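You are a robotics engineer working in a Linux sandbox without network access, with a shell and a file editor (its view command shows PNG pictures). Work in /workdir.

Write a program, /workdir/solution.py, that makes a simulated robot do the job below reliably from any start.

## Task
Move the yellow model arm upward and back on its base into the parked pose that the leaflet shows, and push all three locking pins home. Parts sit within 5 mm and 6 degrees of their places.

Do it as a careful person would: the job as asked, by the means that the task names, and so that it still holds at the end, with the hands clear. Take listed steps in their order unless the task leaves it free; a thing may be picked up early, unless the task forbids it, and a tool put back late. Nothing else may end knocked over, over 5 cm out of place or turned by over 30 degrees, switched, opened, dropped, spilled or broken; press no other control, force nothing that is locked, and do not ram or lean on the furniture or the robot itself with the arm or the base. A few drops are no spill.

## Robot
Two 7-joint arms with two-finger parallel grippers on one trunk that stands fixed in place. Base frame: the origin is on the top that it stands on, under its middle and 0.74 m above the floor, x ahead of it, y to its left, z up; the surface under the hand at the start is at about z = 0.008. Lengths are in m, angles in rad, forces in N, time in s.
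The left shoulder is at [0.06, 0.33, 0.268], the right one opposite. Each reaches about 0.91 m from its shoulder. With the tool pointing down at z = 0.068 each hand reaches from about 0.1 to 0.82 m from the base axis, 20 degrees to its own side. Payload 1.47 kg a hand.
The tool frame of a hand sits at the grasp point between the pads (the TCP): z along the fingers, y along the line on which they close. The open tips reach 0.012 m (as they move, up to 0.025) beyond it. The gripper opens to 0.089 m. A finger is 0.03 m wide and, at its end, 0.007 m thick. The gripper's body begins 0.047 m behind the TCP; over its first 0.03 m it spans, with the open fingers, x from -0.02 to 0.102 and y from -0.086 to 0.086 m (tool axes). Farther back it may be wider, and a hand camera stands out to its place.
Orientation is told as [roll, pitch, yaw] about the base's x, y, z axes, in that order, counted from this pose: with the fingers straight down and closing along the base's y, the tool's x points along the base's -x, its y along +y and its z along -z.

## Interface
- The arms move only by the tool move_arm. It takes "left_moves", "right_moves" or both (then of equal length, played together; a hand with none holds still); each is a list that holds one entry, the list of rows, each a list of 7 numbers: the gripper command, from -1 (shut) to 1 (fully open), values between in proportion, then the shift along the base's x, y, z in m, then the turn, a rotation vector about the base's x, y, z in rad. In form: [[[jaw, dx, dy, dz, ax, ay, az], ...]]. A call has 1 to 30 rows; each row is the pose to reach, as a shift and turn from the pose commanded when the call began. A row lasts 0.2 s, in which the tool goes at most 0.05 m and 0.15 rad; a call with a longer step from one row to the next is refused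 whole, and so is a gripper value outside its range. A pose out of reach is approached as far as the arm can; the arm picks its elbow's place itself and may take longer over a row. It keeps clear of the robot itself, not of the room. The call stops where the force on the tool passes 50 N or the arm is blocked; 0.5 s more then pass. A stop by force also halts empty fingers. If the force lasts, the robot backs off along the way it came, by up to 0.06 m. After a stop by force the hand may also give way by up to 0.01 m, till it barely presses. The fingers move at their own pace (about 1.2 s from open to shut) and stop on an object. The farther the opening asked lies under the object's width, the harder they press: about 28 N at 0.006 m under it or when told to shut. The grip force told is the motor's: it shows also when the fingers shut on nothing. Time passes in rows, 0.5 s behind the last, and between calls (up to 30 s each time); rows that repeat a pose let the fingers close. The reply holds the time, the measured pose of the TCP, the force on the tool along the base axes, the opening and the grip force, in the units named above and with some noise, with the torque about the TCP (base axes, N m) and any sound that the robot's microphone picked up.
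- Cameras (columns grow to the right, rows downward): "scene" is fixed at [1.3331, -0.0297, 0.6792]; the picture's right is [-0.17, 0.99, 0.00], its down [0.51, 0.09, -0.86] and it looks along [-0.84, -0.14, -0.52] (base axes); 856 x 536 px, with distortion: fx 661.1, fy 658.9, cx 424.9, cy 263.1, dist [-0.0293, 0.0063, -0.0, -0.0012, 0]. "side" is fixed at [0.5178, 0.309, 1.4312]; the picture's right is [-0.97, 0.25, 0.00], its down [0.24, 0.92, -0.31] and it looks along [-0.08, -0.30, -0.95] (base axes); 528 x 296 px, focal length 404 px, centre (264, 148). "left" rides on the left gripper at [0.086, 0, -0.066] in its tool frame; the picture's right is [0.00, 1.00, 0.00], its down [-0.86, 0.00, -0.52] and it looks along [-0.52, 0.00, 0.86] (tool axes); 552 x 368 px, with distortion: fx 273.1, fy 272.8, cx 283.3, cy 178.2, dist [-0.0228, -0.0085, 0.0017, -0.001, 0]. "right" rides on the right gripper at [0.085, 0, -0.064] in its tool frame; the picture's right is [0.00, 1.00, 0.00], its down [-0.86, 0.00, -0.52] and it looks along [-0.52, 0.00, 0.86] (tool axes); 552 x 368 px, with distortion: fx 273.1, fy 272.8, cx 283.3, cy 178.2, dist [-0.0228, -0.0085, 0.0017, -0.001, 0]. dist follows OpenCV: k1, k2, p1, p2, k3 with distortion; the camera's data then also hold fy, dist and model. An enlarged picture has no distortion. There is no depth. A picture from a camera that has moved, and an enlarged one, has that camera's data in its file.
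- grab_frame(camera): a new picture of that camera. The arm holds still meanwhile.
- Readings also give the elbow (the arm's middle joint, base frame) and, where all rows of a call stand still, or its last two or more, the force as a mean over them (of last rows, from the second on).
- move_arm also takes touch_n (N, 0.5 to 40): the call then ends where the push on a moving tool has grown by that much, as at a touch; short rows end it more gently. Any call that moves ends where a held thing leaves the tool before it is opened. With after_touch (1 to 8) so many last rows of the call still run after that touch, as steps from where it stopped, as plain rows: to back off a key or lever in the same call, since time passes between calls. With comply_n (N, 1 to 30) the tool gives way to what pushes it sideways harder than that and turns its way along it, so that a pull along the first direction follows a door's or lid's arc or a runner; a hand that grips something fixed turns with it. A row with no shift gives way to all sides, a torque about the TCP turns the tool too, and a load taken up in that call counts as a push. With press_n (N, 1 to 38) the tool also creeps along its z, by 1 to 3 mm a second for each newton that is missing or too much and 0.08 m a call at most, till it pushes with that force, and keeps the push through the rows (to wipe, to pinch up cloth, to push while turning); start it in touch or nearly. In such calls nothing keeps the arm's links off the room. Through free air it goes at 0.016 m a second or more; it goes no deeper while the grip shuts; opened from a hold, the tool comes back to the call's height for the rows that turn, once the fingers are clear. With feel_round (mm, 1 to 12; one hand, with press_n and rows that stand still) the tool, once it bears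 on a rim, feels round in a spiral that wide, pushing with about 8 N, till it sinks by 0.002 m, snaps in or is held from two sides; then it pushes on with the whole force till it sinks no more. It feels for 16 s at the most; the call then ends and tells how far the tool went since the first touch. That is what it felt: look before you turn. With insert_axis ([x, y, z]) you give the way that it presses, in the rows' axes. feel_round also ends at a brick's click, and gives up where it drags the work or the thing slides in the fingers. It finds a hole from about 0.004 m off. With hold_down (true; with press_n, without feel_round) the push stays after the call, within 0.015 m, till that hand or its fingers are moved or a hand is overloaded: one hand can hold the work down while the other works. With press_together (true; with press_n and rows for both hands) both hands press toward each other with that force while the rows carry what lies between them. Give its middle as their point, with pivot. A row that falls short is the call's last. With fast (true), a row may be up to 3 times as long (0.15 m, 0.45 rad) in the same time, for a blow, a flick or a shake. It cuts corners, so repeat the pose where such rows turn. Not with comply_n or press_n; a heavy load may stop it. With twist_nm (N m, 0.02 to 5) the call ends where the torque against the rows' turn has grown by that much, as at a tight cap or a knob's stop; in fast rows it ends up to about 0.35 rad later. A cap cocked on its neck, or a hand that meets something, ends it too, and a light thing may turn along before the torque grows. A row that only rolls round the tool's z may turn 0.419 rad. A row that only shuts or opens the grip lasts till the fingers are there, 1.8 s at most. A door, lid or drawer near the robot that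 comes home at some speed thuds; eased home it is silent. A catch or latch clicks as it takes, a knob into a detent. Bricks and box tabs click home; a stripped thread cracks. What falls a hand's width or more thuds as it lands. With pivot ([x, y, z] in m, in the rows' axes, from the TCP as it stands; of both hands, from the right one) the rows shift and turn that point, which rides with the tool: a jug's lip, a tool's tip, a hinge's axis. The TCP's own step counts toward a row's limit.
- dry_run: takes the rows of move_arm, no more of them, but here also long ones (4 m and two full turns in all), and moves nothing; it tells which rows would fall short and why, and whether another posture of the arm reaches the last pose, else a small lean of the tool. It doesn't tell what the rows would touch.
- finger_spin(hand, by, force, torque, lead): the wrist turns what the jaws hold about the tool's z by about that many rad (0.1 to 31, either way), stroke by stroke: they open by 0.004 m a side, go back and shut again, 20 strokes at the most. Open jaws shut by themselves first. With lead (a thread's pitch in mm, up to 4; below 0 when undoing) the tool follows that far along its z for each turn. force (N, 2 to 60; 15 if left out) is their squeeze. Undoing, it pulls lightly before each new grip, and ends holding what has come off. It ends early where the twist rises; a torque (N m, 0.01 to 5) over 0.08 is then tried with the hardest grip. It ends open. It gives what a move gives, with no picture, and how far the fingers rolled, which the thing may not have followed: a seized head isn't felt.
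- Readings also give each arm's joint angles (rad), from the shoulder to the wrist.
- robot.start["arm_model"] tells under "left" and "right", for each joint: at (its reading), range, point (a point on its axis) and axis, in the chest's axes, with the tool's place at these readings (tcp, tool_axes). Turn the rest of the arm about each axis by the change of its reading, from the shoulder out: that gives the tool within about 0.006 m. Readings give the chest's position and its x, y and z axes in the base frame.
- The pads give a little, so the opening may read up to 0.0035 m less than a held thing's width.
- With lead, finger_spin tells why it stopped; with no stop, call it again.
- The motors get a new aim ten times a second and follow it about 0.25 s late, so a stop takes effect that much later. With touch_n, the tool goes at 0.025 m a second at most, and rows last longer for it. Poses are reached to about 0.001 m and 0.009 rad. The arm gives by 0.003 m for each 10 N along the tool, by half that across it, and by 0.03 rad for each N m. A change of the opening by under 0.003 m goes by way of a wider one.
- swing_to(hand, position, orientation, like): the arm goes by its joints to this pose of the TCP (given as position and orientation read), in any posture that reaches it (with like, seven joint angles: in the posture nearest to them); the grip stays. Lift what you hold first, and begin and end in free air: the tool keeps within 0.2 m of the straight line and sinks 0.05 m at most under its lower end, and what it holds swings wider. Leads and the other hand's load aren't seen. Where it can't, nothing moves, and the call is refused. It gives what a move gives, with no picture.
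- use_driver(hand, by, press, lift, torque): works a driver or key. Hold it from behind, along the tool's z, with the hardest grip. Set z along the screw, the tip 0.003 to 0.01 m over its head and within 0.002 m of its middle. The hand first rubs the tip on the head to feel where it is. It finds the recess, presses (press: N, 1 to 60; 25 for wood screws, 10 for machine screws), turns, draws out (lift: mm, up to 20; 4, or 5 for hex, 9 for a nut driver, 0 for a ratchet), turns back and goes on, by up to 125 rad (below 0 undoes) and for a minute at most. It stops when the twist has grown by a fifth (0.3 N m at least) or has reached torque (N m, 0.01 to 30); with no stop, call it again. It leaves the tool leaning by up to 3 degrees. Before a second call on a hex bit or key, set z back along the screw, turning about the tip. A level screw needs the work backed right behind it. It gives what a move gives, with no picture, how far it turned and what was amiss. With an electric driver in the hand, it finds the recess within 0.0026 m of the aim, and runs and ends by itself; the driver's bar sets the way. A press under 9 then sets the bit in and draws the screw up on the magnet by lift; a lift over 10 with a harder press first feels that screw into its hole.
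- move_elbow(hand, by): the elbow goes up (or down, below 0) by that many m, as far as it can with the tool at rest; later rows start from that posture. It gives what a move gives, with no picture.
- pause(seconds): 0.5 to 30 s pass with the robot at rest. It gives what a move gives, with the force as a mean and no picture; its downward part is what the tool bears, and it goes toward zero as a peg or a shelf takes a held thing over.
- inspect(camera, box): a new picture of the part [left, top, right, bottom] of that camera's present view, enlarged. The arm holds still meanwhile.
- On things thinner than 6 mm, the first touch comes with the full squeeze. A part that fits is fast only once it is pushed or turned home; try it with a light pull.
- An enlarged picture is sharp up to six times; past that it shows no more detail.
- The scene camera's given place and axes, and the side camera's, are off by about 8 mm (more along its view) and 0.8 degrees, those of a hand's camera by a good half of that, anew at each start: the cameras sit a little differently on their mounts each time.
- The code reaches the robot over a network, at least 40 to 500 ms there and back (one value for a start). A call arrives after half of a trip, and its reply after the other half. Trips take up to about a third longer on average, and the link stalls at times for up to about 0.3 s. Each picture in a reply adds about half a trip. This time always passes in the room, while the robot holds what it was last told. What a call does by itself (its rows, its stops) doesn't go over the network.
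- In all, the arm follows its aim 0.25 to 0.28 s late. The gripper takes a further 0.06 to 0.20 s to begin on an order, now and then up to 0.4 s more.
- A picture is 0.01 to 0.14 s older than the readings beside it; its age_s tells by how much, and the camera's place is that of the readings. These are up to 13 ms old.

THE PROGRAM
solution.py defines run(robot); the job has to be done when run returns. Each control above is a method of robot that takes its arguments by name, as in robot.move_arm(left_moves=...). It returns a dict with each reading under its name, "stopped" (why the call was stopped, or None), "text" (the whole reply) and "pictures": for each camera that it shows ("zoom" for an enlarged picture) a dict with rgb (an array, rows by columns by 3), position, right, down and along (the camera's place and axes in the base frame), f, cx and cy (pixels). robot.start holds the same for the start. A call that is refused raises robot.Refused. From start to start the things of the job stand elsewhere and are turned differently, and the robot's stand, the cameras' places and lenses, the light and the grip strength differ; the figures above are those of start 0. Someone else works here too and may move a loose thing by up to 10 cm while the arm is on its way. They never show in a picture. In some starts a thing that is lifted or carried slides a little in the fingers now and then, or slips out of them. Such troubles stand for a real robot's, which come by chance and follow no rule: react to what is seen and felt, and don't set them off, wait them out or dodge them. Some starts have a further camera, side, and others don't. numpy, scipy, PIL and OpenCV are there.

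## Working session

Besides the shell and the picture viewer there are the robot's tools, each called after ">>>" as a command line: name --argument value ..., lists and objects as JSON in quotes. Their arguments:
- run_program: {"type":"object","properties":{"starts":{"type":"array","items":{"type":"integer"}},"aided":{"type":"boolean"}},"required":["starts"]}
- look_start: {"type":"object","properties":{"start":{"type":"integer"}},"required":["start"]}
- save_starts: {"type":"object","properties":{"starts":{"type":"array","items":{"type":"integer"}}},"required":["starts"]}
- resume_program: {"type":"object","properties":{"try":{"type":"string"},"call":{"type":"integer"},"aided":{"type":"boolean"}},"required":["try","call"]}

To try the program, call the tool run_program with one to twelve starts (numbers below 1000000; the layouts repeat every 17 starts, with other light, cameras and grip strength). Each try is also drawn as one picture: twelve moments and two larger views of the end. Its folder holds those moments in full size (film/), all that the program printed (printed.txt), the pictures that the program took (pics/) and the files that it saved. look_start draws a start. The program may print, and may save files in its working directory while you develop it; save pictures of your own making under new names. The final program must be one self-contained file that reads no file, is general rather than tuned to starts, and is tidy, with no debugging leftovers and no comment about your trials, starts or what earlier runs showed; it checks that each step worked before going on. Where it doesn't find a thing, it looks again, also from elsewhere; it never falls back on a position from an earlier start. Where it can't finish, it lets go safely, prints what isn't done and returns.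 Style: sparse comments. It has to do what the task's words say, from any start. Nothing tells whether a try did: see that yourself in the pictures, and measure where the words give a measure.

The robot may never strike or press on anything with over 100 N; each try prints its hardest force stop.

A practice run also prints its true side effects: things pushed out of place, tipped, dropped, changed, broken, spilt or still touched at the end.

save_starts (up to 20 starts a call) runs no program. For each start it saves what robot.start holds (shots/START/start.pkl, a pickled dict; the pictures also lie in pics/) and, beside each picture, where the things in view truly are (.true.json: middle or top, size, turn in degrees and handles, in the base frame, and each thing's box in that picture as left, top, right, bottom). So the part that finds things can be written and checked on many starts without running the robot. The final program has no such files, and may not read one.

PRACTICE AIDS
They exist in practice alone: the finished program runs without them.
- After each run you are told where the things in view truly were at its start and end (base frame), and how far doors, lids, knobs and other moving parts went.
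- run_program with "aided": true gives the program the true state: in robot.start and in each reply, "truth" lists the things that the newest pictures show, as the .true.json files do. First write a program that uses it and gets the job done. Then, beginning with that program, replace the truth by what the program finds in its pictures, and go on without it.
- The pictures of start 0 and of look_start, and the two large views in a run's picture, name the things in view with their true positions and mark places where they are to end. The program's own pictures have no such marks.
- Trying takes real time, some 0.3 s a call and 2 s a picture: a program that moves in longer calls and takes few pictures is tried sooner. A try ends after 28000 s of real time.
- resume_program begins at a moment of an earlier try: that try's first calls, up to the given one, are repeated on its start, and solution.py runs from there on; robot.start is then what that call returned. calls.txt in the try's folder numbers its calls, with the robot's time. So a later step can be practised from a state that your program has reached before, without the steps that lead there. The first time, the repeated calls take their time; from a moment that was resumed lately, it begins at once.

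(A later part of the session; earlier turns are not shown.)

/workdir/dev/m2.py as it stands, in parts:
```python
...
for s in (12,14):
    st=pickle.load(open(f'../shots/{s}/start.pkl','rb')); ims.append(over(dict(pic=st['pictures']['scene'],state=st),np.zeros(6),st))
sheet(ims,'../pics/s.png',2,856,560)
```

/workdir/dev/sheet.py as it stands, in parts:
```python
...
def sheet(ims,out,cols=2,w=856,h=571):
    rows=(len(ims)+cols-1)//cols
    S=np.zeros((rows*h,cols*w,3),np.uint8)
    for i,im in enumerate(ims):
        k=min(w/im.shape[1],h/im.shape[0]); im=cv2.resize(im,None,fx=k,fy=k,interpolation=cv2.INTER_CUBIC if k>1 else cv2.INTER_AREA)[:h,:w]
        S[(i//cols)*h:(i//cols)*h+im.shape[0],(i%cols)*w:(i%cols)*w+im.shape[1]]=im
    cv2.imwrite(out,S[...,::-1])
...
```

```bash
cd /workdir; cat dev/vkin.py dev/geo.py dev/holes.py
```

```text
def cross(a,b):
    return np.stack([a[...,1]*b[...,2]-a[...,2]*b[...,1],a[...,2]*b[...,0]-a[...,0]*b[...,2],a[...,0]*b[...,1]-a[...,1]*b[...,0]],-1)
class VK:
    def __init__(s,st,h):
        m=st['arm_model'][h]; C=np.array(st['chest axes']).T; c=np.array(st['chest position'])
        s.q0=np.array(m['at']); s.lim=np.array(m['range']); s.P=np.array(m['point'])@C.T+c; s.A=np.array([unit(C@a) for a in m['axis']])
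        s.t=C@m['tcp']+c; s.T=Rot.from_matrix(C@np.array(m['tool_axes']).T).as_matrix(); s.K=np.array([np.cross(np.eye(3),a) for a in s.A]); s.K2=s.K@s.K
    def fk(s,Q):
        d=(Q-s.q0)[...,None,None]; E=np.eye(3)+np.sin(d)*s.K+(1-np.cos(d))*s.K2
        R=np.tile(np.eye(3),(len(Q),1,1)); t=np.zeros((len(Q),3)); P=[];A=[]
        for i in range(7):
            P.append(R@s.P[i]+t); A.append(R@s.A[i]); R=R@E[:,i]; t=P[-1]-R@s.P[i]
        return R@s.t+t,R@s.T,np.stack(P,1),np.stack(A,1)
    def step(s,Q,p1,R1,damp=1e-5):
        p,R,P,A=s.fk(Q); J=np.concatenate([cross(A,p[:,None]-P),A],2)
        e=np.c_[p1-p,Rot.from_matrix(R1@R.transpose(0,2,1)).as_rotvec()]
        dq=(J@np.linalg.solve(J.transpose(0,2,1)@J+damp*np.eye(6),e[...,None]))[...,0]
        return dq,e
    def ik(s,p,R,n=120,seed=0):
        Q=np.random.default_rng(seed).uniform(s.lim[:,0],s.lim[:,1],(n,7))*.85
        for it in range(45):
            dq,e=s.step(Q,p,R,1e-3 if it<30 else 1e-5); Q=np.clip(Q+dq/np.maximum(1,np.abs(dq).max(1)/.5)[:,None],s.lim[:,0]+.05,s.lim[:,1]-.05)
        return Q[np.abs(e).max(1)<2e-4]
    def track(s,Q,poses):
        out=[Q]; err=np.zeros(len(Q))
        for p,R in poses:
            for it in range(2):
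                dq,e=s.step(Q,p,R); Q=Q+dq
            err=np.maximum(err,np.abs(e).max(1)); out.append(Q)
        return np.stack(out,1),err
def dense(poses,step=.02,astep=.06):
    p,R=poses[0]; pts=[]
    for q,Q in poses[1:]:
        w=logr(Q@R.T); n=max(1,int(np.ceil(max(np.linalg.norm(q-p)/step,np.linalg.norm(w)/astep)-1e-6)))
        pts+=[(p+(q-p)*k/n,rv(w*k/n)@R) for k in range(1,n+1)]; p,R=q,Q
    return pts
import numpy as np,cv2,pickle
from scipy.spatial import ConvexHull
from scipy.ndimage import map_coordinates,gaussian_filter1d
from xlib import rv,unit
D0=dict(px0=-105,px1=255,py0=-100,py1=188,pz=5,pc=4,fh=88,fc=16,fz=11,bh=76,bc=14,bh2=74,bz=54,
 tr=48,tz0=56,tz1=70,lx=-52,ly=52,lr=13,sz=128,ur=40,uy0=-22,uy1=-2,ch=2,
 ay0=2,ay1=23,ar0=29,ar1=24,L1=170,cr=16,cy=26,l0=55,l1=115,lw=8,
 er=40,ey0=-22,ey1=-2,fw0=22,fr=14,L2=140,fx0=36,wr=16,wy0=2,wy1=22,wb0=26,wb1=44,wbw=19,wby0=0,wby1=24,wf=66,wfx0=8,wfx1=14,wfy0=6,wfy1=18,
 m1r=20,m1y=-50,m2r=17,m2y=-45,wn=13)
def circ(x,y,r,n=40):
    a=np.arange(n)*2*np.pi/n; return np.c_[x+r*np.cos(a),y+r*np.sin(a)]
def slab(prof,lo,hi,c=0,axis=1):
    out=[]
    for h,ins in ([(lo,c),(lo+c,0),(hi-c,0),(hi,c)] if c else [(lo,0),(hi,0)]):
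        p=prof(ins); out.append(np.insert(p,axis,h,axis=1))
    return np.vstack(out)/1000
def octa(x0,x1,y0,y1,c): return np.array([[x0+c,y0],[x1-c,y0],[x1,y0+c],[x1,y1-c],[x1-c,y1],[x0+c,y1],[x0,y1-c],[x0,y0+c]],float)
def rect(x0,x1,y0,y1): return np.array([[x0,y0],[x1,y0],[x1,y1],[x0,y1]],float)
def solids(d):
    class A: pass
    a=A(); a.__dict__.update(d); c=a.ch; V=np.vstack
    # link frames: z along link, x forward at zero angle
    return [
    ('plate',0,'L',slab(lambda i:octa(a.px0,a.px1,a.py0,a.py1,a.pc),0,a.pz,0,2)),
    ('flange',0,'K',slab(lambda i:octa(-a.fh,a.fh,-a.fh,a.fh,a.fc),a.pz,a.fz,0,2)),
    ('block',0,'K',V([np.c_[octa(-a.bh,a.bh,-a.bh,a.bh,a.bc),np.full(8,a.fz)],np.c_[octa(-a.bh2,a.bh2,-a.bh2,a.bh2,a.bc),np.full(8,a.bz)]])/1000),
    ('disc',1,'Y',slab(lambda i:V([circ(0,0,a.tr-i),circ(a.lx,a.ly,a.lr-i,24)]),a.tz0,a.tz1,c*.75,2)),
    ('upright',1,'Y',slab(lambda i:V([circ(0,a.sz,a.ur-i),[[-a.ur+i,a.tz1],[a.ur-i,a.tz1]]]),a.uy0,a.uy1,c)),
    ('motor1',1,'K',slab(lambda i:circ(0,a.sz,a.m1r-i,24),a.m1y,a.uy0,1.5)),
    ('upper',2,'Y',slab(lambda i:V([circ(0,0,a.ar0-i),circ(0,a.L1,a.ar1-i)]),a.ay0,a.ay1,c)),
    ('cap0',2,'K',slab(lambda i:circ(0,0,a.cr-i,32),a.ay1-1,a.cy,1)),
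    ('cap1',2,'K',slab(lambda i:circ(0,a.L1,a.cr-i,32),a.ay1-1,a.cy,1)),
    ('label',2,'K',slab(lambda i:rect(-a.lw,a.lw,a.l0,a.l1),a.ay1,a.ay1+.2)),
    ('elbow',3,'Y',slab(lambda i:circ(0,0,a.er-i),a.ey0,a.ey1,c)),
    ('fore',3,'Y',slab(lambda i:V([circ(0,a.L2,a.fr-i,24),[[-a.fw0+i,a.fx0],[a.fw0-i,a.fx0]]]),a.ey0,a.ey1,c)),
    ('motor2',3,'K',slab(lambda i:circ(0,0,a.m2r-i,24),a.m2y,a.ey0,1.5)),
    ('wrist',4,'K',slab(lambda i:V([circ(0,0,a.wr-i,24),[[-a.wn+i,a.wb0],[a.wn-i,a.wb0]]]),a.wy0,a.wy1,c)),
    ('palm',4,'K',slab(lambda i:rect(-a.wbw+i,a.wbw-i,a.wb0+i,a.wb1-i),a.wby0,a.wby1,1)),
    ('f0',4,'S',slab(lambda i:rect(a.wfx0,a.wfx1,a.wb1,a.wf),a.wfy0,a.wfy1)),
    ('f1',4,'S',slab(lambda i:rect(-a.wfx1,-a.wfx0,a.wb1,a.wf),a.wfy0,a.wfy1)),
    ]
def frames(s,d):
    # s: x,y,z,yaw,turret,upper,fore,wrist
    Rz=lambda a:np.array([[np.cos(a),-np.sin(a),0],[np.sin(a),np.cos(a),0],[0,0,1]])
    Ry=lambda a:np.array([[np.cos(a),0,-np.sin(a)],[0,1,0],[np.sin(a),0,np.cos(a)]])
    p=np.array(s[:3]); R=Rz(s[3]); F=[(p,R)]; R=R@Rz(s[4]); F.append((p,R))
    for l,a in zip((d['sz'],d['L1'],d['L2']),s[5:8]):
        p=p+R[:,2]*l/1000; R=R@Ry(a); F.append((p,R))
    return F
class Cam:
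    def __init__(s,pic):
        s.pic=pic; R=np.column_stack([pic['right'],pic['down'],pic['along']]); u,_,vt=np.linalg.svd(R); s.R0=u@vt; s.c0=np.array(pic['position'])
        s.f=np.array([pic['f'],pic.get('fy',pic['f'])]); s.o=np.array([pic['cx'],pic['cy']]); s.k=np.array(pic.get('dist',np.zeros(5)),float); s.set(np.zeros(6))
        s.rgb=pic['rgb'].astype(np.float32); s.h,s.w=s.rgb.shape[:2]; s.fs=1
    def set(s,e): s.c=s.c0+s.R0@e[:3]; s.R=s.R0@rv(e[3:6]); s.fs=1+(e[6] if len(e)>6 else 0); return s
    def proj(s,P):
        q=(P-s.c)@s.R; x=q[...,0]/q[...,2]; y=q[...,1]/q[...,2]; r=np.minimum(x*x+y*y,2.5); k=s.k; g=1+k[0]*r+k[1]*r*r
        return np.stack([x*g+2*k[2]*x*y+k[3]*(r+2*x*x),y*g+k[2]*(r+2*y*y)+2*k[3]*x*y],-1)*s.f*s.fs+s.o
    def ray(s,uv):
        n=cv2.undistortPoints(np.asarray(uv,float).reshape(-1,1,2),np.array([[s.f[0]*s.fs,0,s.o[0]],[0,s.f[1]*s.fs,s.o[1]],[0,0,1]]),s.k)[:,0]
        d=np.c_[n,np.ones(len(n))]@s.R.T; return d/np.linalg.norm(d,axis=1)[:,None]
def world(S,F): return [v@F[k][1].T+F[k][0] for _,k,_,v in S]
def cast(eqs,c,d):
    T=np.full((len(eqs),len(d)),np.inf)
    for i,e in enumerate(eqs):
        den=d@e[:,:3].T; num=-(e[:,:3]@c+e[:,3]); t=num/np.where(np.abs(den)<1e-12,1e-12,den)
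        lo=np.where(den<0,t,-np.inf).max(1); hi=np.where(den>=0,t,np.inf).min(1)
        T[i]=np.where((lo<hi)&(lo>0),lo,np.inf)
    return np.where(np.isfinite(T.min(0)),T.argmin(0),-1),T.min(0)
def samples(S,W,eqs,cam,step=6,m=1.5):
    out=[]
    for i,w in enumerate(W):
        q=(w-cam.c)@cam.R
        if q[:,2].min()<0.02: continue
        h=ConvexHull(q[:,:2]/q[:,2:]).vertices; a=h; b=np.roll(h,-1)
        n=q[:,:2]/q[:,2:]*cam.f[0]; L=np.linalg.norm(n[b]-n[a],axis=1); cum=np.r_[0,np.cumsum(L)]
        u=np.arange(step/2,cum[-1],step); j=np.searchsorted(cum,u)-1; t=(u-cum[j])/L[j]
        P=w[a[j]]*(1-t[:,None])+w[b[j]]*t[:,None]; uv=cam.proj(P); e=cam.proj(P+(w[b[j]]-w[a[j]])*1e-3)-uv; e/=np.linalg.norm(e,axis=1)[:,None]
        out.append(np.c_[np.full(len(u),i),a[j],b[j],t,uv,e[:,1],-e[:,0]])
    o=np.vstack(out); o=o[(o[:,4]>4)&(o[:,4]<cam.w-5)&(o[:,5]>4)&(o[:,5]<cam.h-5)]
    ii,_=cast(eqs,cam.c,cam.ray(o[:,4:6]-o[:,6:8]*.3)); o=o[ii==o[:,0]]
    i2,_=cast(eqs,cam.c,cam.ray(o[:,4:6]-o[:,6:8]*m)); io,_=cast(eqs,cam.c,cam.ray(o[:,4:6]+o[:,6:8]*m)); io2,_=cast(eqs,cam.c,cam.ray(o[:,4:6]+o[:,6:8]*m*2))
    col=np.array([s[2] for s in S]+['B']); ci=col[o[:,0].astype(int)]; co=col[io]
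    ok=(ci!=co)&(col[i2]==ci)&(col[io2]==co)
    return o[ok],ci[ok],co[ok]
def measure(cam,o,ci,co,rng):
    t=np.arange(-rng-2,rng+2.01,.5); P=o[:,None,4:6]+t[None,:,None]*o[:,None,6:8]
    pr=cv2.remap(cam.rgb,P[...,0].astype('f'),P[...,1].astype('f'),cv2.INTER_LINEAR,borderMode=cv2.BORDER_REPLICATE)
    pr=gaussian_filter1d(pr,1.4,axis=1)
    yel=np.clip((np.minimum(pr[...,0],pr[...,1]*1.25)-pr[...,2])/(pr[...,0]+10),0.15,0.8); lum=pr.mean(2)
    sy=(co=='Y')*1.-(ci=='Y'); sl=np.where(ci=='K',1.,-1.)
    gm=np.linalg.norm(np.gradient(pr,axis=1),axis=2)
    g=np.where((sy!=0)[:,None],sy[:,None]*np.gradient(yel,axis=1)*2,np.where(((ci=='K')|(co=='K'))[:,None],sl[:,None]*np.gradient(np.log(lum+15),axis=1),np.abs(np.gradient(np.log(lum+15),axis=1))))
    g[:,:4]=0; g[:,-4:]=0
    j=(g*np.exp(-.5*(t/rng)**2)).argmax(1); n=np.arange(len(o)); st=g[n,j]
    win=np.abs(np.arange(len(t))-j[:,None])<=2; j=np.where(win,gm,0).argmax(1).clip(1,len(t)-2)
    a,b,c=gm[n,j-1],gm[n,j],gm[n,j+1]; sub=np.clip(.5*(a-c)/np.minimum(a-2*b+c,-1e-6),-1,1)
    return t[j]+sub*.5,st>0.03
from fitdims import *
log=pickle.load(open('../runs/004_start5/log.pkl','rb'))
d,G,St=pickle.load(open('fit1.pkl','rb'))
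D1=dict(D0); D1.update(px0=-105,px1=255,py0=-99,py1=185,pz=8,pc=4,fh=90,fc=16,fz=15,bh=76,bh2=76,bc=14,bz=56,tr=48,tz0=57,tz1=72,lx=-53,ly=53,lr=13,ur=42,uy0=-26,uy1=-2,ch=2,ay0=0,ay1=24,ar0=30,ar1=23,cr=15,cy=28,l0=56,l1=114,lw=9,er=42,ey0=-26,ey1=-2,fw0=21,fr=14,wr=15,wy0=0.5,wy1=23.5,wb0=24,wb1=42,wbw=19,wby0=0,wby1=24,wf=66,wfx0=5.5,wfx1=13.5,m1r=21,m1y=-60,m2r=17,m2y=-52,wn=12)
if __name__=='__main__':
  views=[(log[i]['pic'],'l5','a') for i in (8,9,10,11,12,13,15,16,18,19,20,21)]+[(log[i]['pic'],'s5','a') for i in (2,3,4,5,6)]
  hs=np.r_[[.004]*3,[.008]*3,1e-6]
  groups={'l5':(G['l5'],hs),'s5':(G['s5'],hs*2)}
  sf={'a':np.r_[.003,.003,.003,[.02]*5]}
  d,G,St,ims=run(views,groups,St,D1,[],sf,[3,3,2],None)
  F=frames(St['a'],d)
  def rectv(i,g,k,c0,ax,ay,w=.024,S=20000):
    c=Cam(log[i]['pic']).set(G[g]); p,R=F[k]; n=int(w*S); X,Y=np.meshgrid((np.arange(n)-n/2)/S,(np.arange(n)-n/2)/S)
    P=(np.array(c0)/1000+X[...,None]*np.array(ax)+Y[...,None]*np.array(ay))@R.T+p; uv=c.proj(P).astype('f')
    im=cv2.remap(c.pic['rgb'],uv[...,0],uv[...,1],cv2.INTER_CUBIC)
    if i==5 and k==0: im=np.clip(im*2.5,0,255).astype('u1')
    for r in (4,6): cv2.circle(im,(n//2,n//2),int(r*S/1000),(0,255,255),1,cv2.LINE_AA)
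    return im
  s,c=np.sin(np.radians(18)),np.cos(np.radians(18))
  ims=[rectv(3,'s5',2,[0,24,139],[-1,0,0],[0,0,-1]),rectv(4,'s5',2,[0,24,31],[-1,0,0],[0,0,-1]),rectv(4,'s5',1,[-31*s,-2,128+31*c],[-1,0,0],[0,0,-1]),
   rectv(16,'l5',2,[0,24,139],[-1,0,0],[0,0,-1]),rectv(16,'l5',2,[0,24,31],[-1,0,0],[0,0,-1]),rectv(19,'l5',1,[-31*s,-2,128+31*c],[-1,0,0],[0,0,-1]),
   rectv(5,'s5',1,[-53,53,72],[1,0,0],[0,-1,0]),rectv(5,'s5',0,[-53,53,56],[1,0,0],[0,-1,0]),rectv(8,'l5',1,[-53,53,72],[1,0,0],[0,-1,0])]
  sheet(ims,'../pics/s.png',3,480,480)
  c=Cam(log[14]['pic']).set(G['s5'])
  def onz(uv,z=0):
    r=c.ray([uv])[0]; P=c.c+r*(z-c.c[2])/r[2]; return P.round(3),(F[0][1].T@(P-F[0][0])).round(3)
  print('pegboard foot',onz((200,155)),onz((600,163)),'front edge',onz((0,432)),onz((300,447)),'right edge',onz((730,172)),onz((790,280)))
  print('leaflet',onz((150,312)),onz((222,252)),'notes',onz((720,222)),onz((650,222)),onz((615,177)))
```

```bash
cd /workdir; cat dev/fitdims.py dev/e4.py dev/e5.py dev/sheet.py
```

```text
from geo import *
import sys,json,os
from sheet import sheet
def run(views,groups,states,D,free,sfree,sched,out,prior=3.0):
    # views: (pic,group,state); groups: dict name->(err,sigma)
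    gn=list(groups); sn=list(states); cams=[Cam(v[0]) for v in views]
    x=np.r_[[D[k] for k in free],np.concatenate([groups[g][0] for g in gn]),np.concatenate([states[s] for s in sn])]; x0=x.copy()
    sig=np.r_[np.full(len(free),prior),np.concatenate([groups[g][1] for g in gn]),np.concatenate([sfree[s] for s in sn])]
    nf=len(free); ng=7*len(gn); x0[nf:nf+ng]=0
    def unpack(x):
        d=dict(D); d.update(zip(free,x[:nf])); return d,{g:x[nf+7*i:nf+7*i+7] for i,g in enumerate(gn)},{s:x[nf+ng+8*i:nf+ng+8*i+8] for i,s in enumerate(sn)}
    for rng in sched:
        d,G,St=unpack(x); S=solids(d); obs=[]; off=np.r_[0,np.cumsum([len(s[3]) for s in S])]
        Ws={s:world(S,frames(St[s],d)) for s in sn}; Es={s:[np.unique(ConvexHull(w).equations.round(7),axis=0) for w in Ws[s]] for s in sn}
        for v,c in zip(views,cams):
            c.set(G[v[1]]); sc=max(1,c.f[0]/np.linalg.norm(c.c-St[v[2]][:3])/1800)
            o,ci,co=samples(S,Ws[v[2]],Es[v[2]],c,step=5*sc); t,ok=measure(c,o,ci,co,rng*sc); o=o[ok]; t=t[ok]; k=o[:,0].astype(int)
            obs.append((off[k]+o[:,1].astype(int),off[k]+o[:,2].astype(int),o[:,3:4],o[:,4:6]+t[:,None]*o[:,6:8],o[:,6:8],sc,k))
        def res(x):
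            d,G,St=unpack(x); S=solids(d); W={s:np.vstack(world(S,frames(St[s],d))) for s in sn}; r=[]
            for v,c,(a,b,t,uv,n,sc,k) in zip(views,cams,obs):
                c.set(G[v[1]]); w=W[v[2]]; r.append(((c.proj(w[a]*(1-t)+w[b]*t)-uv)*n).sum(1)/sc)
            return np.concatenate(r)
        r=res(x); J=np.column_stack([(res(x+np.eye(len(x))[i]*sig[i]*1e-3)-r)/1e-3 for i in range(len(x))]); dx=np.zeros(len(x))
        for it in range(8):
            e=r+J@dx; w=1/(1+(e/(rng*.2))**2)**1/4
            H=J.T@(J*w[:,None])+np.eye(len(x)); dx=np.linalg.solve(H,-J.T@(w*r)-(x-x0)/sig)
        x=x+dx*sig; print(rng,len(r),np.median(np.abs(r)).round(3),np.median(np.abs(r+J@dx)).round(3))
    d,G,St=unpack(x); sd=np.sqrt(np.diag(np.linalg.inv(H)))*sig
    print({k:(round(d[k],1),round(s,1)) for k,s in zip(free,sd)})
    for g in gn: print(g,(G[g]*1000).round(1))
    for s in sn: print(s,(St[s][:3]*1000).round(1),np.degrees(St[s][3:]).round(2))
    ims=[]; S=solids(d)
    for v,c in zip(views,cams):
        c.set(G[v[1]]); W=world(S,frames(St[v[2]],d)); E=[ConvexHull(w).equations for w in W]
        o,ci,co=samples(S,W,E,c,step=5); k=856/c.w; im=cv2.resize(c.pic['rgb'],None,fx=k,fy=k,interpolation=cv2.INTER_CUBIC)
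        for u in o[:,4:6]: cv2.circle(im,tuple((((u+.5)*k-.5)*16).astype(int)),16,(255,0,0),-1,cv2.LINE_AA,4)
        ims.append(im)
    return d,G,St,ims
if __name__=='__main__':
    log=pickle.load(open('../runs/004_start5/log.pkl','rb'))
    views=[(log[i]['pic'],'l5','a') for i in (8,9,10,11,12,13,15,16,18,19,20,21)]+[(log[i]['pic'],'s5','a') for i in (2,3,4,5,6)]
    hs=np.r_[[.004]*3,[.008]*3,1e-6]
    groups={'l5':(np.r_[np.load('he5.npy')*.7,0],hs),'s5':(np.zeros(7),hs*2)}
    st={'a':np.r_[.396,-.184,0,np.radians([-45,28,-55,-98,-27])]}; sf={'a':np.r_[.001,.001,.0005,[.002]*5]}
    d,G,St,ims=run(views,groups,st,D0,[],sf,[16,12,8,6],None)
    groups={g:(G[g],groups[g][1]) for g in G}
    free=[k for k in D0 if k not in('sz','L1','L2')]
    d,G,St,ims=run(views,groups,st,D0,free,sf,[10,8,6,4,3,3,2],None)
    pickle.dump((d,G,St),open('fit1.pkl','wb'))
    sheet([ims[i] for i in (1,7,11,12,15,16)],'../pics/s.png')
def run(robot):
    x=X(robot); K=VK(robot.start,'left'); KR=VK(robot.start,'right'); ez=np.array([0,0,1.])
    sc=robot.start['pictures']['scene']
    def px(P):
        q=np.array(P)-sc['position']; return np.array([q@sc['right'],q@sc['down']])/(q@sc['along'])*sc['f']+[sc['cx'],sc['cy']]
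    def swing(h,q,k):
        p,R,_,_=k.fk(np.array([q],float)); p=p[0];R=R[0]
        x.last=robot.swing_to(hand=h,position=list(p),orientation=list(R2rpy(R)),like=list(map(float,q))); x.cmd[h]=(p,R); x.show(h,'swing')
    x.go('right',x.cmd['right'][0]+[0,0,.08]); swing('right',[-0.35,0.1,0,1.35,0,1.69,-2.8],KR)
    p=np.array([.45,.1,.27]); los=unit(p+[0,0,.06]-sc['position']); z=unit(-ez-los*(-ez@los))
    def shot(tag):
        x.last=robot.pause(seconds=.5); c=px(p-z*.07); x.snap('scene',[c[0]-170,c[1]-107,c[0]+170,c[1]+107],tag)
        c=px(p-z*.015); x.snap('scene',[c[0]-90,c[1]-57,c[0]+90,c[1]+57],tag); x.show('left',tag)
    x.go('left',p,frame(z,los)); shot('front open')
    for j in (-.2,-.6,-1): x.grip('left',j); shot('front %g'%j)
    x.snap('left',None,'shut')
    x.go('left',p,frame(z,np.cross(los,z))); shot('side')
    x.snap('scene',None,'side')
    O=np.array([0.3957,-0.1836,0]); a=np.radians(-17); tx=np.array([np.cos(a),np.sin(a),0]); ty=np.cross(ez,tx)
    x.go('left',O+tx*.1+ty*.15+ez*.25,frame(-ty,ez)); x.show('left')
    swing('left',K.track(np.array([[ 0.63,0.82,-0.16,1.61,1.82,1.5,-2.41]]),[x.cmd['left']]*5)[0][0,-1],K)
    x.snap('scene',None,'pre')
    def link(a): a=np.radians(a); return -np.sin(a)*tx+np.cos(a)*ez, np.cos(a)*tx+np.sin(a)*ez
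    def truth(): return {t['name'][6:]:t['now'] for t in robot.grab_frame(camera='scene')['truth'] if 'now' in t}
    S=O+ez*.128
    def pose(a,gap=0,out=0):
        u,n=link(a); return S+u*.115+n*(.0253+.010+gap)+ty*(.004+.024+out),frame(-ty,u)
    x.path('left',[pose(-55,.008,.05),pose(-55,.008)],step=.02); x.show('left','in')
    for a in (-53,-50,-45,-35,-20,-5,5,12,15,16,17,18,19,20,21):
        x.path('left',[pose(a)]*1,step=.008); x.show('left',f'up {a}')
        if a in(-45,-5,15,18,21): print(truth())
        if np.linalg.norm(x.last['left_ft_force'])>15: break
    x.snap('scene',None,'up')
    x.path('left',[pose(a,.006),pose(a,.006,.06)],step=.02); print(truth())
    x.save()
def run(robot):
    print(robot.start.keys())
    x=X(robot); ez=np.array([0,0,1.])
    def sh(tag):
        l=x.last; F=np.array(l['left_ft_force']); T=np.array(l['left_ft_torque']); p,R=x.pose('left'); M=np.array([tx,ty,ez])
        print(tag,'F',(M@F).round(1),'T',(M@T).round(2),'lag',(M@(p-x.cmd['left'][0])*1000).round(1),l['left_width'],[s for s in l['text'].split('\n') if 'ound' in s or 'stop' in s])
    O=np.array([0.3957,-0.1836,0]); a=np.radians(-15); tx=np.array([np.cos(a),np.sin(a),0]); ty=np.cross(ez,tx)
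    def link(a): a=np.radians(a); return -np.sin(a)*tx+np.cos(a)*ez, np.cos(a)*tx+np.sin(a)*ez
    def truth(): return {t['name'][6:]:t['now'] for t in robot.grab_frame(camera='scene')['truth'] if 'now' in t}
    S=O+ez*.128; E=S+link(18.2)[0]*.17
    def pose(a,gap=0,out=0):
        u,n=link(a); return E+u*.10-n*(.0167+.010+gap)+ty*(-.022+.024+out),frame(-ty,-u)
    x.path('left',[pose(-80,.008,.09),pose(-80,.008,.06),pose(-80,.008)],step=.02); sh('in')
    for a in (-84,-90,-100,-110,-120,-126,-128,-130,-131,-132,-133,-134):
        x.path('left',[pose(a)]*1,step=.008); sh(f'fore {a}')
        if a in(-90,-110,-128): print(truth())
        if np.linalg.norm(x.last['left_ft_force'])>13: break
    x.snap('scene',None,'fore')
    x.path('left',[pose(a,.006),pose(a,.006,.07)],step=.02); t=truth(); print(t)
    E=S+link(t['upper arm'])[0]*.17; af=t['upper arm']+t['forearm']; W=E+link(af)[0]*.14
    def pose(a,gap=0,out=0):
        u,n=link(a); return W+u*.054+n*(.0135+.010+gap)+ty*(.004+.024+out),frame(-ty,-u)
    def pose(a,gap=0,out=0):
        u,n=link(a); return W+u*.033+ty*(.004+.024+out),frame(-ty,-u)
    a0=af+t['wrist']
    x.path('left',[pose(a0,0,.05)],jaw=.15); x.path('left',[pose(a0,0,.05),pose(a0)],step=.015); sh('in')
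    x.snap('scene',None,'wrist')
    x.grip('left',-.24); sh('grip'); print(truth())
    for a in (-150,-140,-130,-120,-110,-100,-97,-95,-93,-91):
        x.path('left',[pose(a)]*1,step=.008,astep=.08); sh(f'wrist {a}')
        if a in(-140,-100,-95): print(truth())
        if np.linalg.norm(x.last['left_ft_torque'])>.6: break
    x.grip('left',.15); x.path('left',[pose(a,0,.05)],step=.015); t=truth(); print(t)
    x.grip('left',-1)
    def pose(a,gap=0):
        a=np.radians(a-45); ux=np.array([np.cos(a),np.sin(a),0]); uy=np.cross(ez,ux)
        return O+ux*.087+uy*(.024+.024+gap)+ez*.197,frame(-uy*.866-ez*.5,ez) if 0 else frame(-uy,ez)
    x.path('left',[pose(t['turret'],.02)]); 
    for a in (27,22,15,8,4,2,1,0):
        x.path('left',[pose(a)]*1,step=.006); sh(f'turret {a}')
        if a in(22,4,2,1,0): print(truth())
    x.path('left',[pose(0,.05)]); print(truth())
    x.snap('scene',[180,100,480,430],'end')
    x.save()
import pickle,sys,numpy as np,cv2
def sheet(ims,out,cols=2,w=856,h=571):
    rows=(len(ims)+cols-1)//cols
    S=np.zeros((rows*h,cols*w,3),np.uint8)
    for i,im in enumerate(ims):
        k=min(w/im.shape[1],h/im.shape[0]); im=cv2.resize(im,None,fx=k,fy=k,interpolation=cv2.INTER_CUBIC if k>1 else cv2.INTER_AREA)[:h,:w]
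        S[(i//cols)*h:(i//cols)*h+im.shape[0],(i%cols)*w:(i%cols)*w+im.shape[1]]=im
    cv2.imwrite(out,S[...,::-1])
if __name__=='__main__':
    log=pickle.load(open(sys.argv[1],'rb'))
    if len(sys.argv)<3:
        for i,l in enumerate(log): print(i,l['tag'],l['cam'],l['box'],l['pic']['rgb'].shape,l['pic']['f'])
    else:
        sheet([log[int(i)]['pic']['rgb'] for i in sys.argv[2].split(',')],'/workdir/pics/s.png' if len(sys.argv)<4 else '/workdir/pics/'+sys.argv[3])
```

View /workdir/start0/pics/000_scene.png

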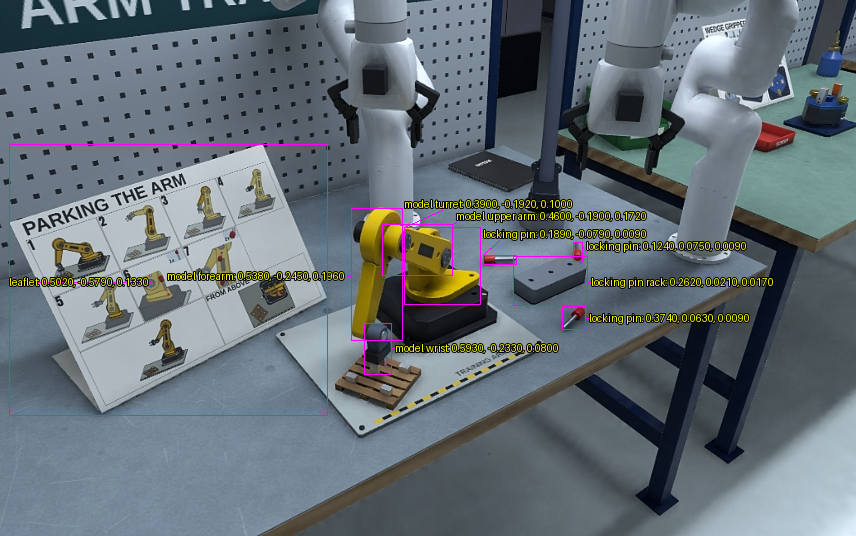

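```bash
cd /workdir; ls shots/0 shots/0/pics; cat shots/0/pics/*scene*.true.json | head -c 3500; echo; cat summ.py; ls pics; cat runs/007_start5/printed.txt | tail -60
```

```text
shots/0:
pics
start.pkl

shots/0/pics:
000_left.json
000_left.png
000_left.true.json
000_right.json
000_right.png
000_right.true.json
000_scene.json
000_scene.png
000_scene.true.json
000_side.json
000_side.png
000_side.true.json
{"time_s": 0.0, "things": [{"name": "locking pin", "centre": [0.124, 0.075, 0.009], "size": [0.018, 0.018, 0.066], "yaw": 90.0, "tilt": 90, "foot_top_z": [0.0, 0.018], "box": [573, 242, 582, 261]}, {"name": "locking pin", "centre": [0.189, -0.079, 0.009], "size": [0.018, 0.018, 0.066], "yaw": 14.0, "tilt": 90, "foot_top_z": [-0.001, 0.019], "box": [483, 255, 516, 264]}, {"name": "locking pin", "centre": [0.374, 0.063, 0.009], "size": [0.018, 0.018, 0.066], "yaw": -119.0, "tilt": 90, "foot_top_z": [0.0, 0.018], "box": [562, 306, 585, 329]}, {"name": "model upper arm", "centre": [0.46, -0.19, 0.172], "moves": "turns", "axis": [-0.29, -0.96, 0.0], "pivot": [0.396, -0.184, 0.128], "now": -55.0, "shut_open": [-55.0, 18.0], "box": [382, 224, 452, 275]}, {"name": "model forearm", "centre": [0.538, -0.245, 0.196], "moves": "turns", "axis": [-0.29, -0.96, 0.0], "pivot": [0.529, -0.225, 0.226], "now": -98.0, "shut_open": [-148.0, -60.0], "box": [351, 208, 402, 340]}, {"name": "model turret", "centre": [0.39, -0.192, 0.1], "moves": "turns", "axis": [0.0, 0.0, 1.0], "pivot": [0.396, -0.184, 0.0], "now": 28.0, "shut_open": [-40.0, 60.0], "box": [404, 227, 480, 304]}, {"name": "locking pin rack", "centre": [0.262, 0.021, 0.017], "size": [0.14, 0.06, 0.034], "yaw": 135.0, "tilt": 0, "foot_top_z": [0.0, 0.034], "box": [513, 256, 587, 305]}, {"name": "model wrist", "centre": [0.593, -0.233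, 0.08], "moves": "turns", "axis": [-0.29, -0.96, 0.0], "pivot": [0.59, -0.243, 0.101], "now": -27.0, "shut_open": [-50.0, 35.0], "box": [364, 323, 391, 374]}, {"name": "leaflet", "centre": [0.502, -0.579, 0.133], "size": [0.42, 0.193, 0.265], "yaw": 146.0, "tilt": 0, "foot_top_z": [0.0, 0.265], "box": [9, 144, 327, 415]}]}
import json,pickle,numpy as np,glob
for s in range(17):
    st=pickle.load(open(f'shots/{s}/start.pkl','rb'))
    th={}
    for c in ('scene','side','left','right'):
        try: t=json.load(open(f'shots/{s}/pics/000_{c}.true.json'))
        except: continue
        for x in t['things']:
            th[(x['name'],tuple(x['centre']))]=x
    print('START',s,list(st['pictures']),st['pictures']['scene']['position'],st['pictures']['scene']['rgb'].shape,st['left_position'],st['right_position'],st['chest position'],st['arm_model']['left']['point'][0])
    for k,x in sorted(th.items()):
        print('   ',x['name'],x['centre'],{a:b for a,b in x.items() if a in('yaw','tilt','axis','pivot','now')})
leaf.png
leaf_full.png
s.png
s1.png
s2.png
sheet0.png
sheet1.png
sheet2.png
dict_keys(['stopped', 'text', 'time_s', 'left_position', 'left_orientation', 'left_ft_force', 'left_ft_torque', 'left_width', 'left_grasp_force', 'left_joint angles', 'left_elbow', 'right_position', 'right_orientation', 'right_ft_force', 'right_ft_torque', 'right_width', 'right_grasp_force', 'right_joint angles', 'right_elbow', "left joints allow a turn about the tool's z of", 'chest position', 'chest axes', 'truth', 'pictures', 'arm_model'])
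in F [-0.1  0.1  0.4] T [ 0.03  0.01 -0.02] lag [0.7 0.4 0.1] 0.0 []
fore -84 F [ 1.4 -0.   2. ] T [-0.03 -0.01  0.03] lag [0.4 0.3 1.3] 0.0 []
fore -90 F [0.1 0.9 1.9] T [-0.02 -0.01 -0.02] lag [0.1 0.2 1.1] 0.0 []
{'wrist': -27.3, 'forearm': -109.9, 'upper arm': 18.3, 'turret': 30.0}
fore -100 F [0.2 0.3 1.6] T [-0.03  0.01  0.  ] lag [ 0.  -0.2  1.2] 0.0 []
fore -110 F [ 0.2  0.8 -0.2] T [-0.    0.01 -0.01] lag [-0.2 -0.2  1. ] 0.0 []
{'wrist': -27.4, 'forearm': -130.7, 'upper arm': 18.3, 'turret': 30.0}
fore -120 F [0.1 0.8 1.9] T [-0.02  0.04  0.03] lag [0.3 0.3 1.8] 0.0 []
fore -126 F [0.3 0.6 1.1] T [-0.05  0.02  0.01] lag [0.2 0.5 2. ] 0.0 []
fore -128 F [2.3 1.1 1.1] T [ 0.01  0.   -0.01] lag [0.3 0.3 2.2] 0.0 []
{'wrist': -27.4, 'forearm': -147.3, 'upper arm': 18.3, 'turret': 30.0}
fore -130 F [ 3.2 -2.   4.8] T [-0.09  0.08  0.04] lag [1.4 0.4 3.8] 0.0 []
fore -131 F [ 5.6 -2.2  5.7] T [-0.08  0.06  0.06] lag [2.3 0.5 5.2] 0.0 []
fore -132 F [ 5.3 -2.6  8. ] T [-0.07  0.13  0.12] lag [3.1 0.4 6.6] 0.0 []
fore -133 F [ 6.3 -3.1  9.9] T [-0.05  0.07  0.1 ] lag [4.1 0.7 7.7] 0.0 []
fore -134 F [ 8.8 -5.5 12.5] T [-0.12  0.07  0.11] lag [5.  0.8 9.1] 0.0 []
{'wrist': -27.5, 'upper arm': 18.3, 'forearm': -148.3, 'turret': 33.1}
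in F [-0.6 -0.3  0.9] T [ 0.01 -0.04  0.  ] lag [0.9 0.5 0.4] 0.0515 []
grip F [ 0.3  0.4 -0.6] T [-0.01 -0.04 -0.02] lag [0.5 0.1 0.5] 0.0395 []
{'wrist': -27.0, 'upper arm': 18.3, 'turret': 33.1, 'forearm': -148.1}
wrist -150 F [-0.1  1.3 -0.6] T [-0.06 -0.07  0.  ] lag [0.6 0.5 0.8] 0.0388 []
wrist -140 F [-0.2  1.7 -1.1] T [ 0.02 -0.   -0.03] lag [0.7 0.6 0.7] 0.0388 []
{'wrist': -9.8, 'upper arm': 18.3, 'turret': 32.8, 'forearm': -148.0}
wrist -130 F [ 0.8  0.8 -0.3] T [-0.02  0.03  0.02] lag [0.2 0.6 0.7] 0.0386 []
wrist -120 F [-0.8  3.4  0. ] T [0.01 0.02 0.04] lag [0.2 0.5 0.7] 0.0386 []
wrist -110 F [-0.4  2.6 -0.7] T [ 0.06  0.03 -0.03] lag [0.1 0.2 0.6] 0.0381 []
wrist -100 F [ 1.2  2.4 -2. ] T [0.19 0.02 0.01] lag [0.2 0.2 0.7] 0.0381 []
{'wrist': 30.0, 'upper arm': 18.3, 'turret': 32.5, 'forearm': -148.1}
wrist -97 F [ 2.1  1.3 -1.8] T [ 0.07 -0.02 -0.07] lag [0.  0.2 0.6] 0.0381 []
wrist -95 F [ 0.4  2.4 -1.6] T [0.09 0.01 0.01] lag [0.2 0.3 0.7] 0.0381 []
{'wrist': 34.8, 'upper arm': 18.3, 'turret': 32.4, 'forearm': -148.1}
wrist -93 F [2.  2.3 0.2] T [0.13 0.32 0.05] lag [0.2 0.1 0.2] 0.0381 []
wrist -91 F [ 2.1  0.7 -0.9] T [0.05 0.45 0.08] lag [1.1 0.  0.8] 0.0383 []
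{'wrist': 35.3, 'upper arm': 18.3, 'turret': 32.4, 'forearm': -147.2}
turret 27 F [-1.   2.7  0. ] T [-0.04  0.03 -0.04] lag [0.9 1.6 0.6] 0.0 []
turret 22 F [ 0.3  3.8 -0.1] T [-0.01  0.01  0.06] lag [1.  1.8 0.7] 0.0 []
{'wrist': 35.3, 'upper arm': 18.3, 'turret': 23.8, 'forearm': -147.2}
turret 15 F [-0.   2.8  0.3] T [-0.07  0.01 -0.01] lag [0.6 1.8 0.9] 0.0 []
turret 8 F [-0.5  4.3 -0.1] T [-0.09 -0.01 -0.02] lag [1.1 1.7 1.2] 0.0 []
turret 4 F [ 0.7  3.  -0.6] T [-0.03  0.01  0.02] lag [1.2 1.6 1.3] 0.0 []
{'wrist': 35.3, 'upper arm': 18.3, 'turret': 5.8, 'forearm': -147.2}
turret 2 F [ 1.8  1.7 -0.8] T [-0.01  0.03 -0.03] lag [0.5 0.8 1.1] 0.0 []
{'wrist': 35.2, 'upper arm': 18.3, 'turret': 2.8, 'forearm': -147.3}
turret 1 F [ 0.7 -0.6  0.2] T [-0.02 -0.01  0.01] lag [-1.  -0.8  1. ] 0.0 []
{'wrist': 35.2, 'upper arm': 18.3, 'turret': 0.3, 'forearm': -147.3}
turret 0 F [-0.7 -0.3  0.5] T [-0.03  0.02  0.05] lag [-0.4  0.1  0.5] 0.0 []
{'wrist': 35.2, 'upper arm': 18.3, 'turret': 0.1, 'forearm': -147.3}
{'wrist': 35.2, 'upper arm': 18.3, 'turret': 0.1, 'forearm': -147.3}
```

```bash
cd /workdir/dev; python3 - <<'E'
import pickle,cv2,numpy as np
from sheet import sheet
ims=[]
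for s in range(17):
    st=pickle.load(open(f'../shots/{s}/start.pkl','rb'))
    im=st['pictures']['scene']['rgb'].copy()
    cv2.putText(im,str(s)+' '+','.join(st['pictures']),(10,520),0,1,(255,0,0),2)
    ims.append(im)
    print(s,[ (k,p['rgb'].shape,round(p['f'])) for k,p in st['pictures'].items()], st['pictures']['scene']['position'])
sheet(ims[:9],'../pics/a.png',3,640,400)
sheet(ims[9:],'../pics/b.png',3,640,400)
E
```

```text
0 [('scene', (536, 856, 3), 661), ('right', (368, 552, 3), 273), ('left', (368, 552, 3), 273), ('side', (296, 528, 3), 404)] [ 1.3331 -0.0297  0.6792]
1 [('scene', (536, 856, 3), 705), ('right', (368, 552, 3), 273), ('left', (368, 552, 3), 273), ('side', (296, 528, 3), 396)] [1.5388 0.1283 0.9702]
2 [('scene', (536, 856, 3), 705), ('right', (368, 552, 3), 273), ('left', (368, 552, 3), 273), ('side', (296, 528, 3), 407)] [0.4679 0.7258 1.2239]
3 [('scene', (536, 856, 3), 690), ('right', (368, 552, 3), 273), ('left', (368, 552, 3), 273), ('side', (296, 528, 3), 407)] [ 1.0992 -0.6538  0.7702]
4 [('scene', (536, 856, 3), 705), ('right', (368, 552, 3), 273), ('left', (368, 552, 3), 273), ('side', (296, 528, 3), 366)] [ 1.592  -0.0346  1.1257]
5 [('scene', (536, 856, 3), 705), ('right', (368, 552, 3), 273), ('left', (368, 552, 3), 273), ('side', (296, 528, 3), 407)] [0.8783 0.4961 0.6872]
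6 [('scene', (536, 856, 3), 684), ('right', (368, 552, 3), 273), ('left', (368, 552, 3), 273), ('side', (296, 528, 3), 272)] [ 1.2842 -0.4137  0.8202]
7 [('scene', (536, 856, 3), 622), ('right', (368, 552, 3), 273), ('left', (368, 552, 3), 273), ('side', (296, 528, 3), 275)] [ 1.0668 -0.4112  1.0278]
8 [('scene', (536, 856, 3), 599), ('right', (368, 552, 3), 273), ('left', (368, 552, 3), 273), ('side', (296, 528, 3), 363)] [ 1.1816 -0.0808  0.8777]
9 [('scene', (536, 856, 3), 613), ('right', (368, 552, 3), 273), ('left', (368, 552, 3), 273), ('side', (296, 528, 3), 339)] [ 1.2418 -0.0735  0.9102]
10 [('scene', (536, 856, 3), 705), ('right', (368, 552, 3), 273), ('left', (368, 552, 3), 273), ('side', (296, 528, 3), 407)] [ 1.5789 -0.2906  1.0605]
11 [('scene', (536, 856, 3), 599), ('right', (368, 552, 3), 273), ('left', (368, 552, 3), 273), ('side', (296, 528, 3), 381)] [ 1.4203 -0.1123  0.7945]
12 [('scene', (536, 856, 3), 705), ('right', (368, 552, 3), 273), ('left', (368, 552, 3), 273), ('side', (296, 528, 3), 232)] [0.5891 0.7399 1.1685]
13 [('scene', (536, 856, 3), 705), ('right', (368, 552, 3), 273), ('left', (368, 552, 3), 273), ('side', (296, 528, 3), 407)] [ 1.2745 -0.2106  0.7643]
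14 [('scene', (536, 856, 3), 542), ('right', (368, 552, 3), 273), ('left', (368, 552, 3), 273), ('side', (296, 528, 3), 333)] [ 1.4325 -0.012   0.8503]
15 [('scene', (536, 856, 3), 705), ('right', (368, 552, 3), 273), ('left', (368, 552, 3), 273), ('side', (296, 528, 3), 407)] [ 1.3762 -0.3267  1.1218]
16 [('scene', (536, 856, 3), 629), ('right', (368, 552, 3), 273), ('left', (368, 552, 3), 273), ('side', (296, 528, 3), 406)] [ 1.4642 -0.2615  0.6839]
```

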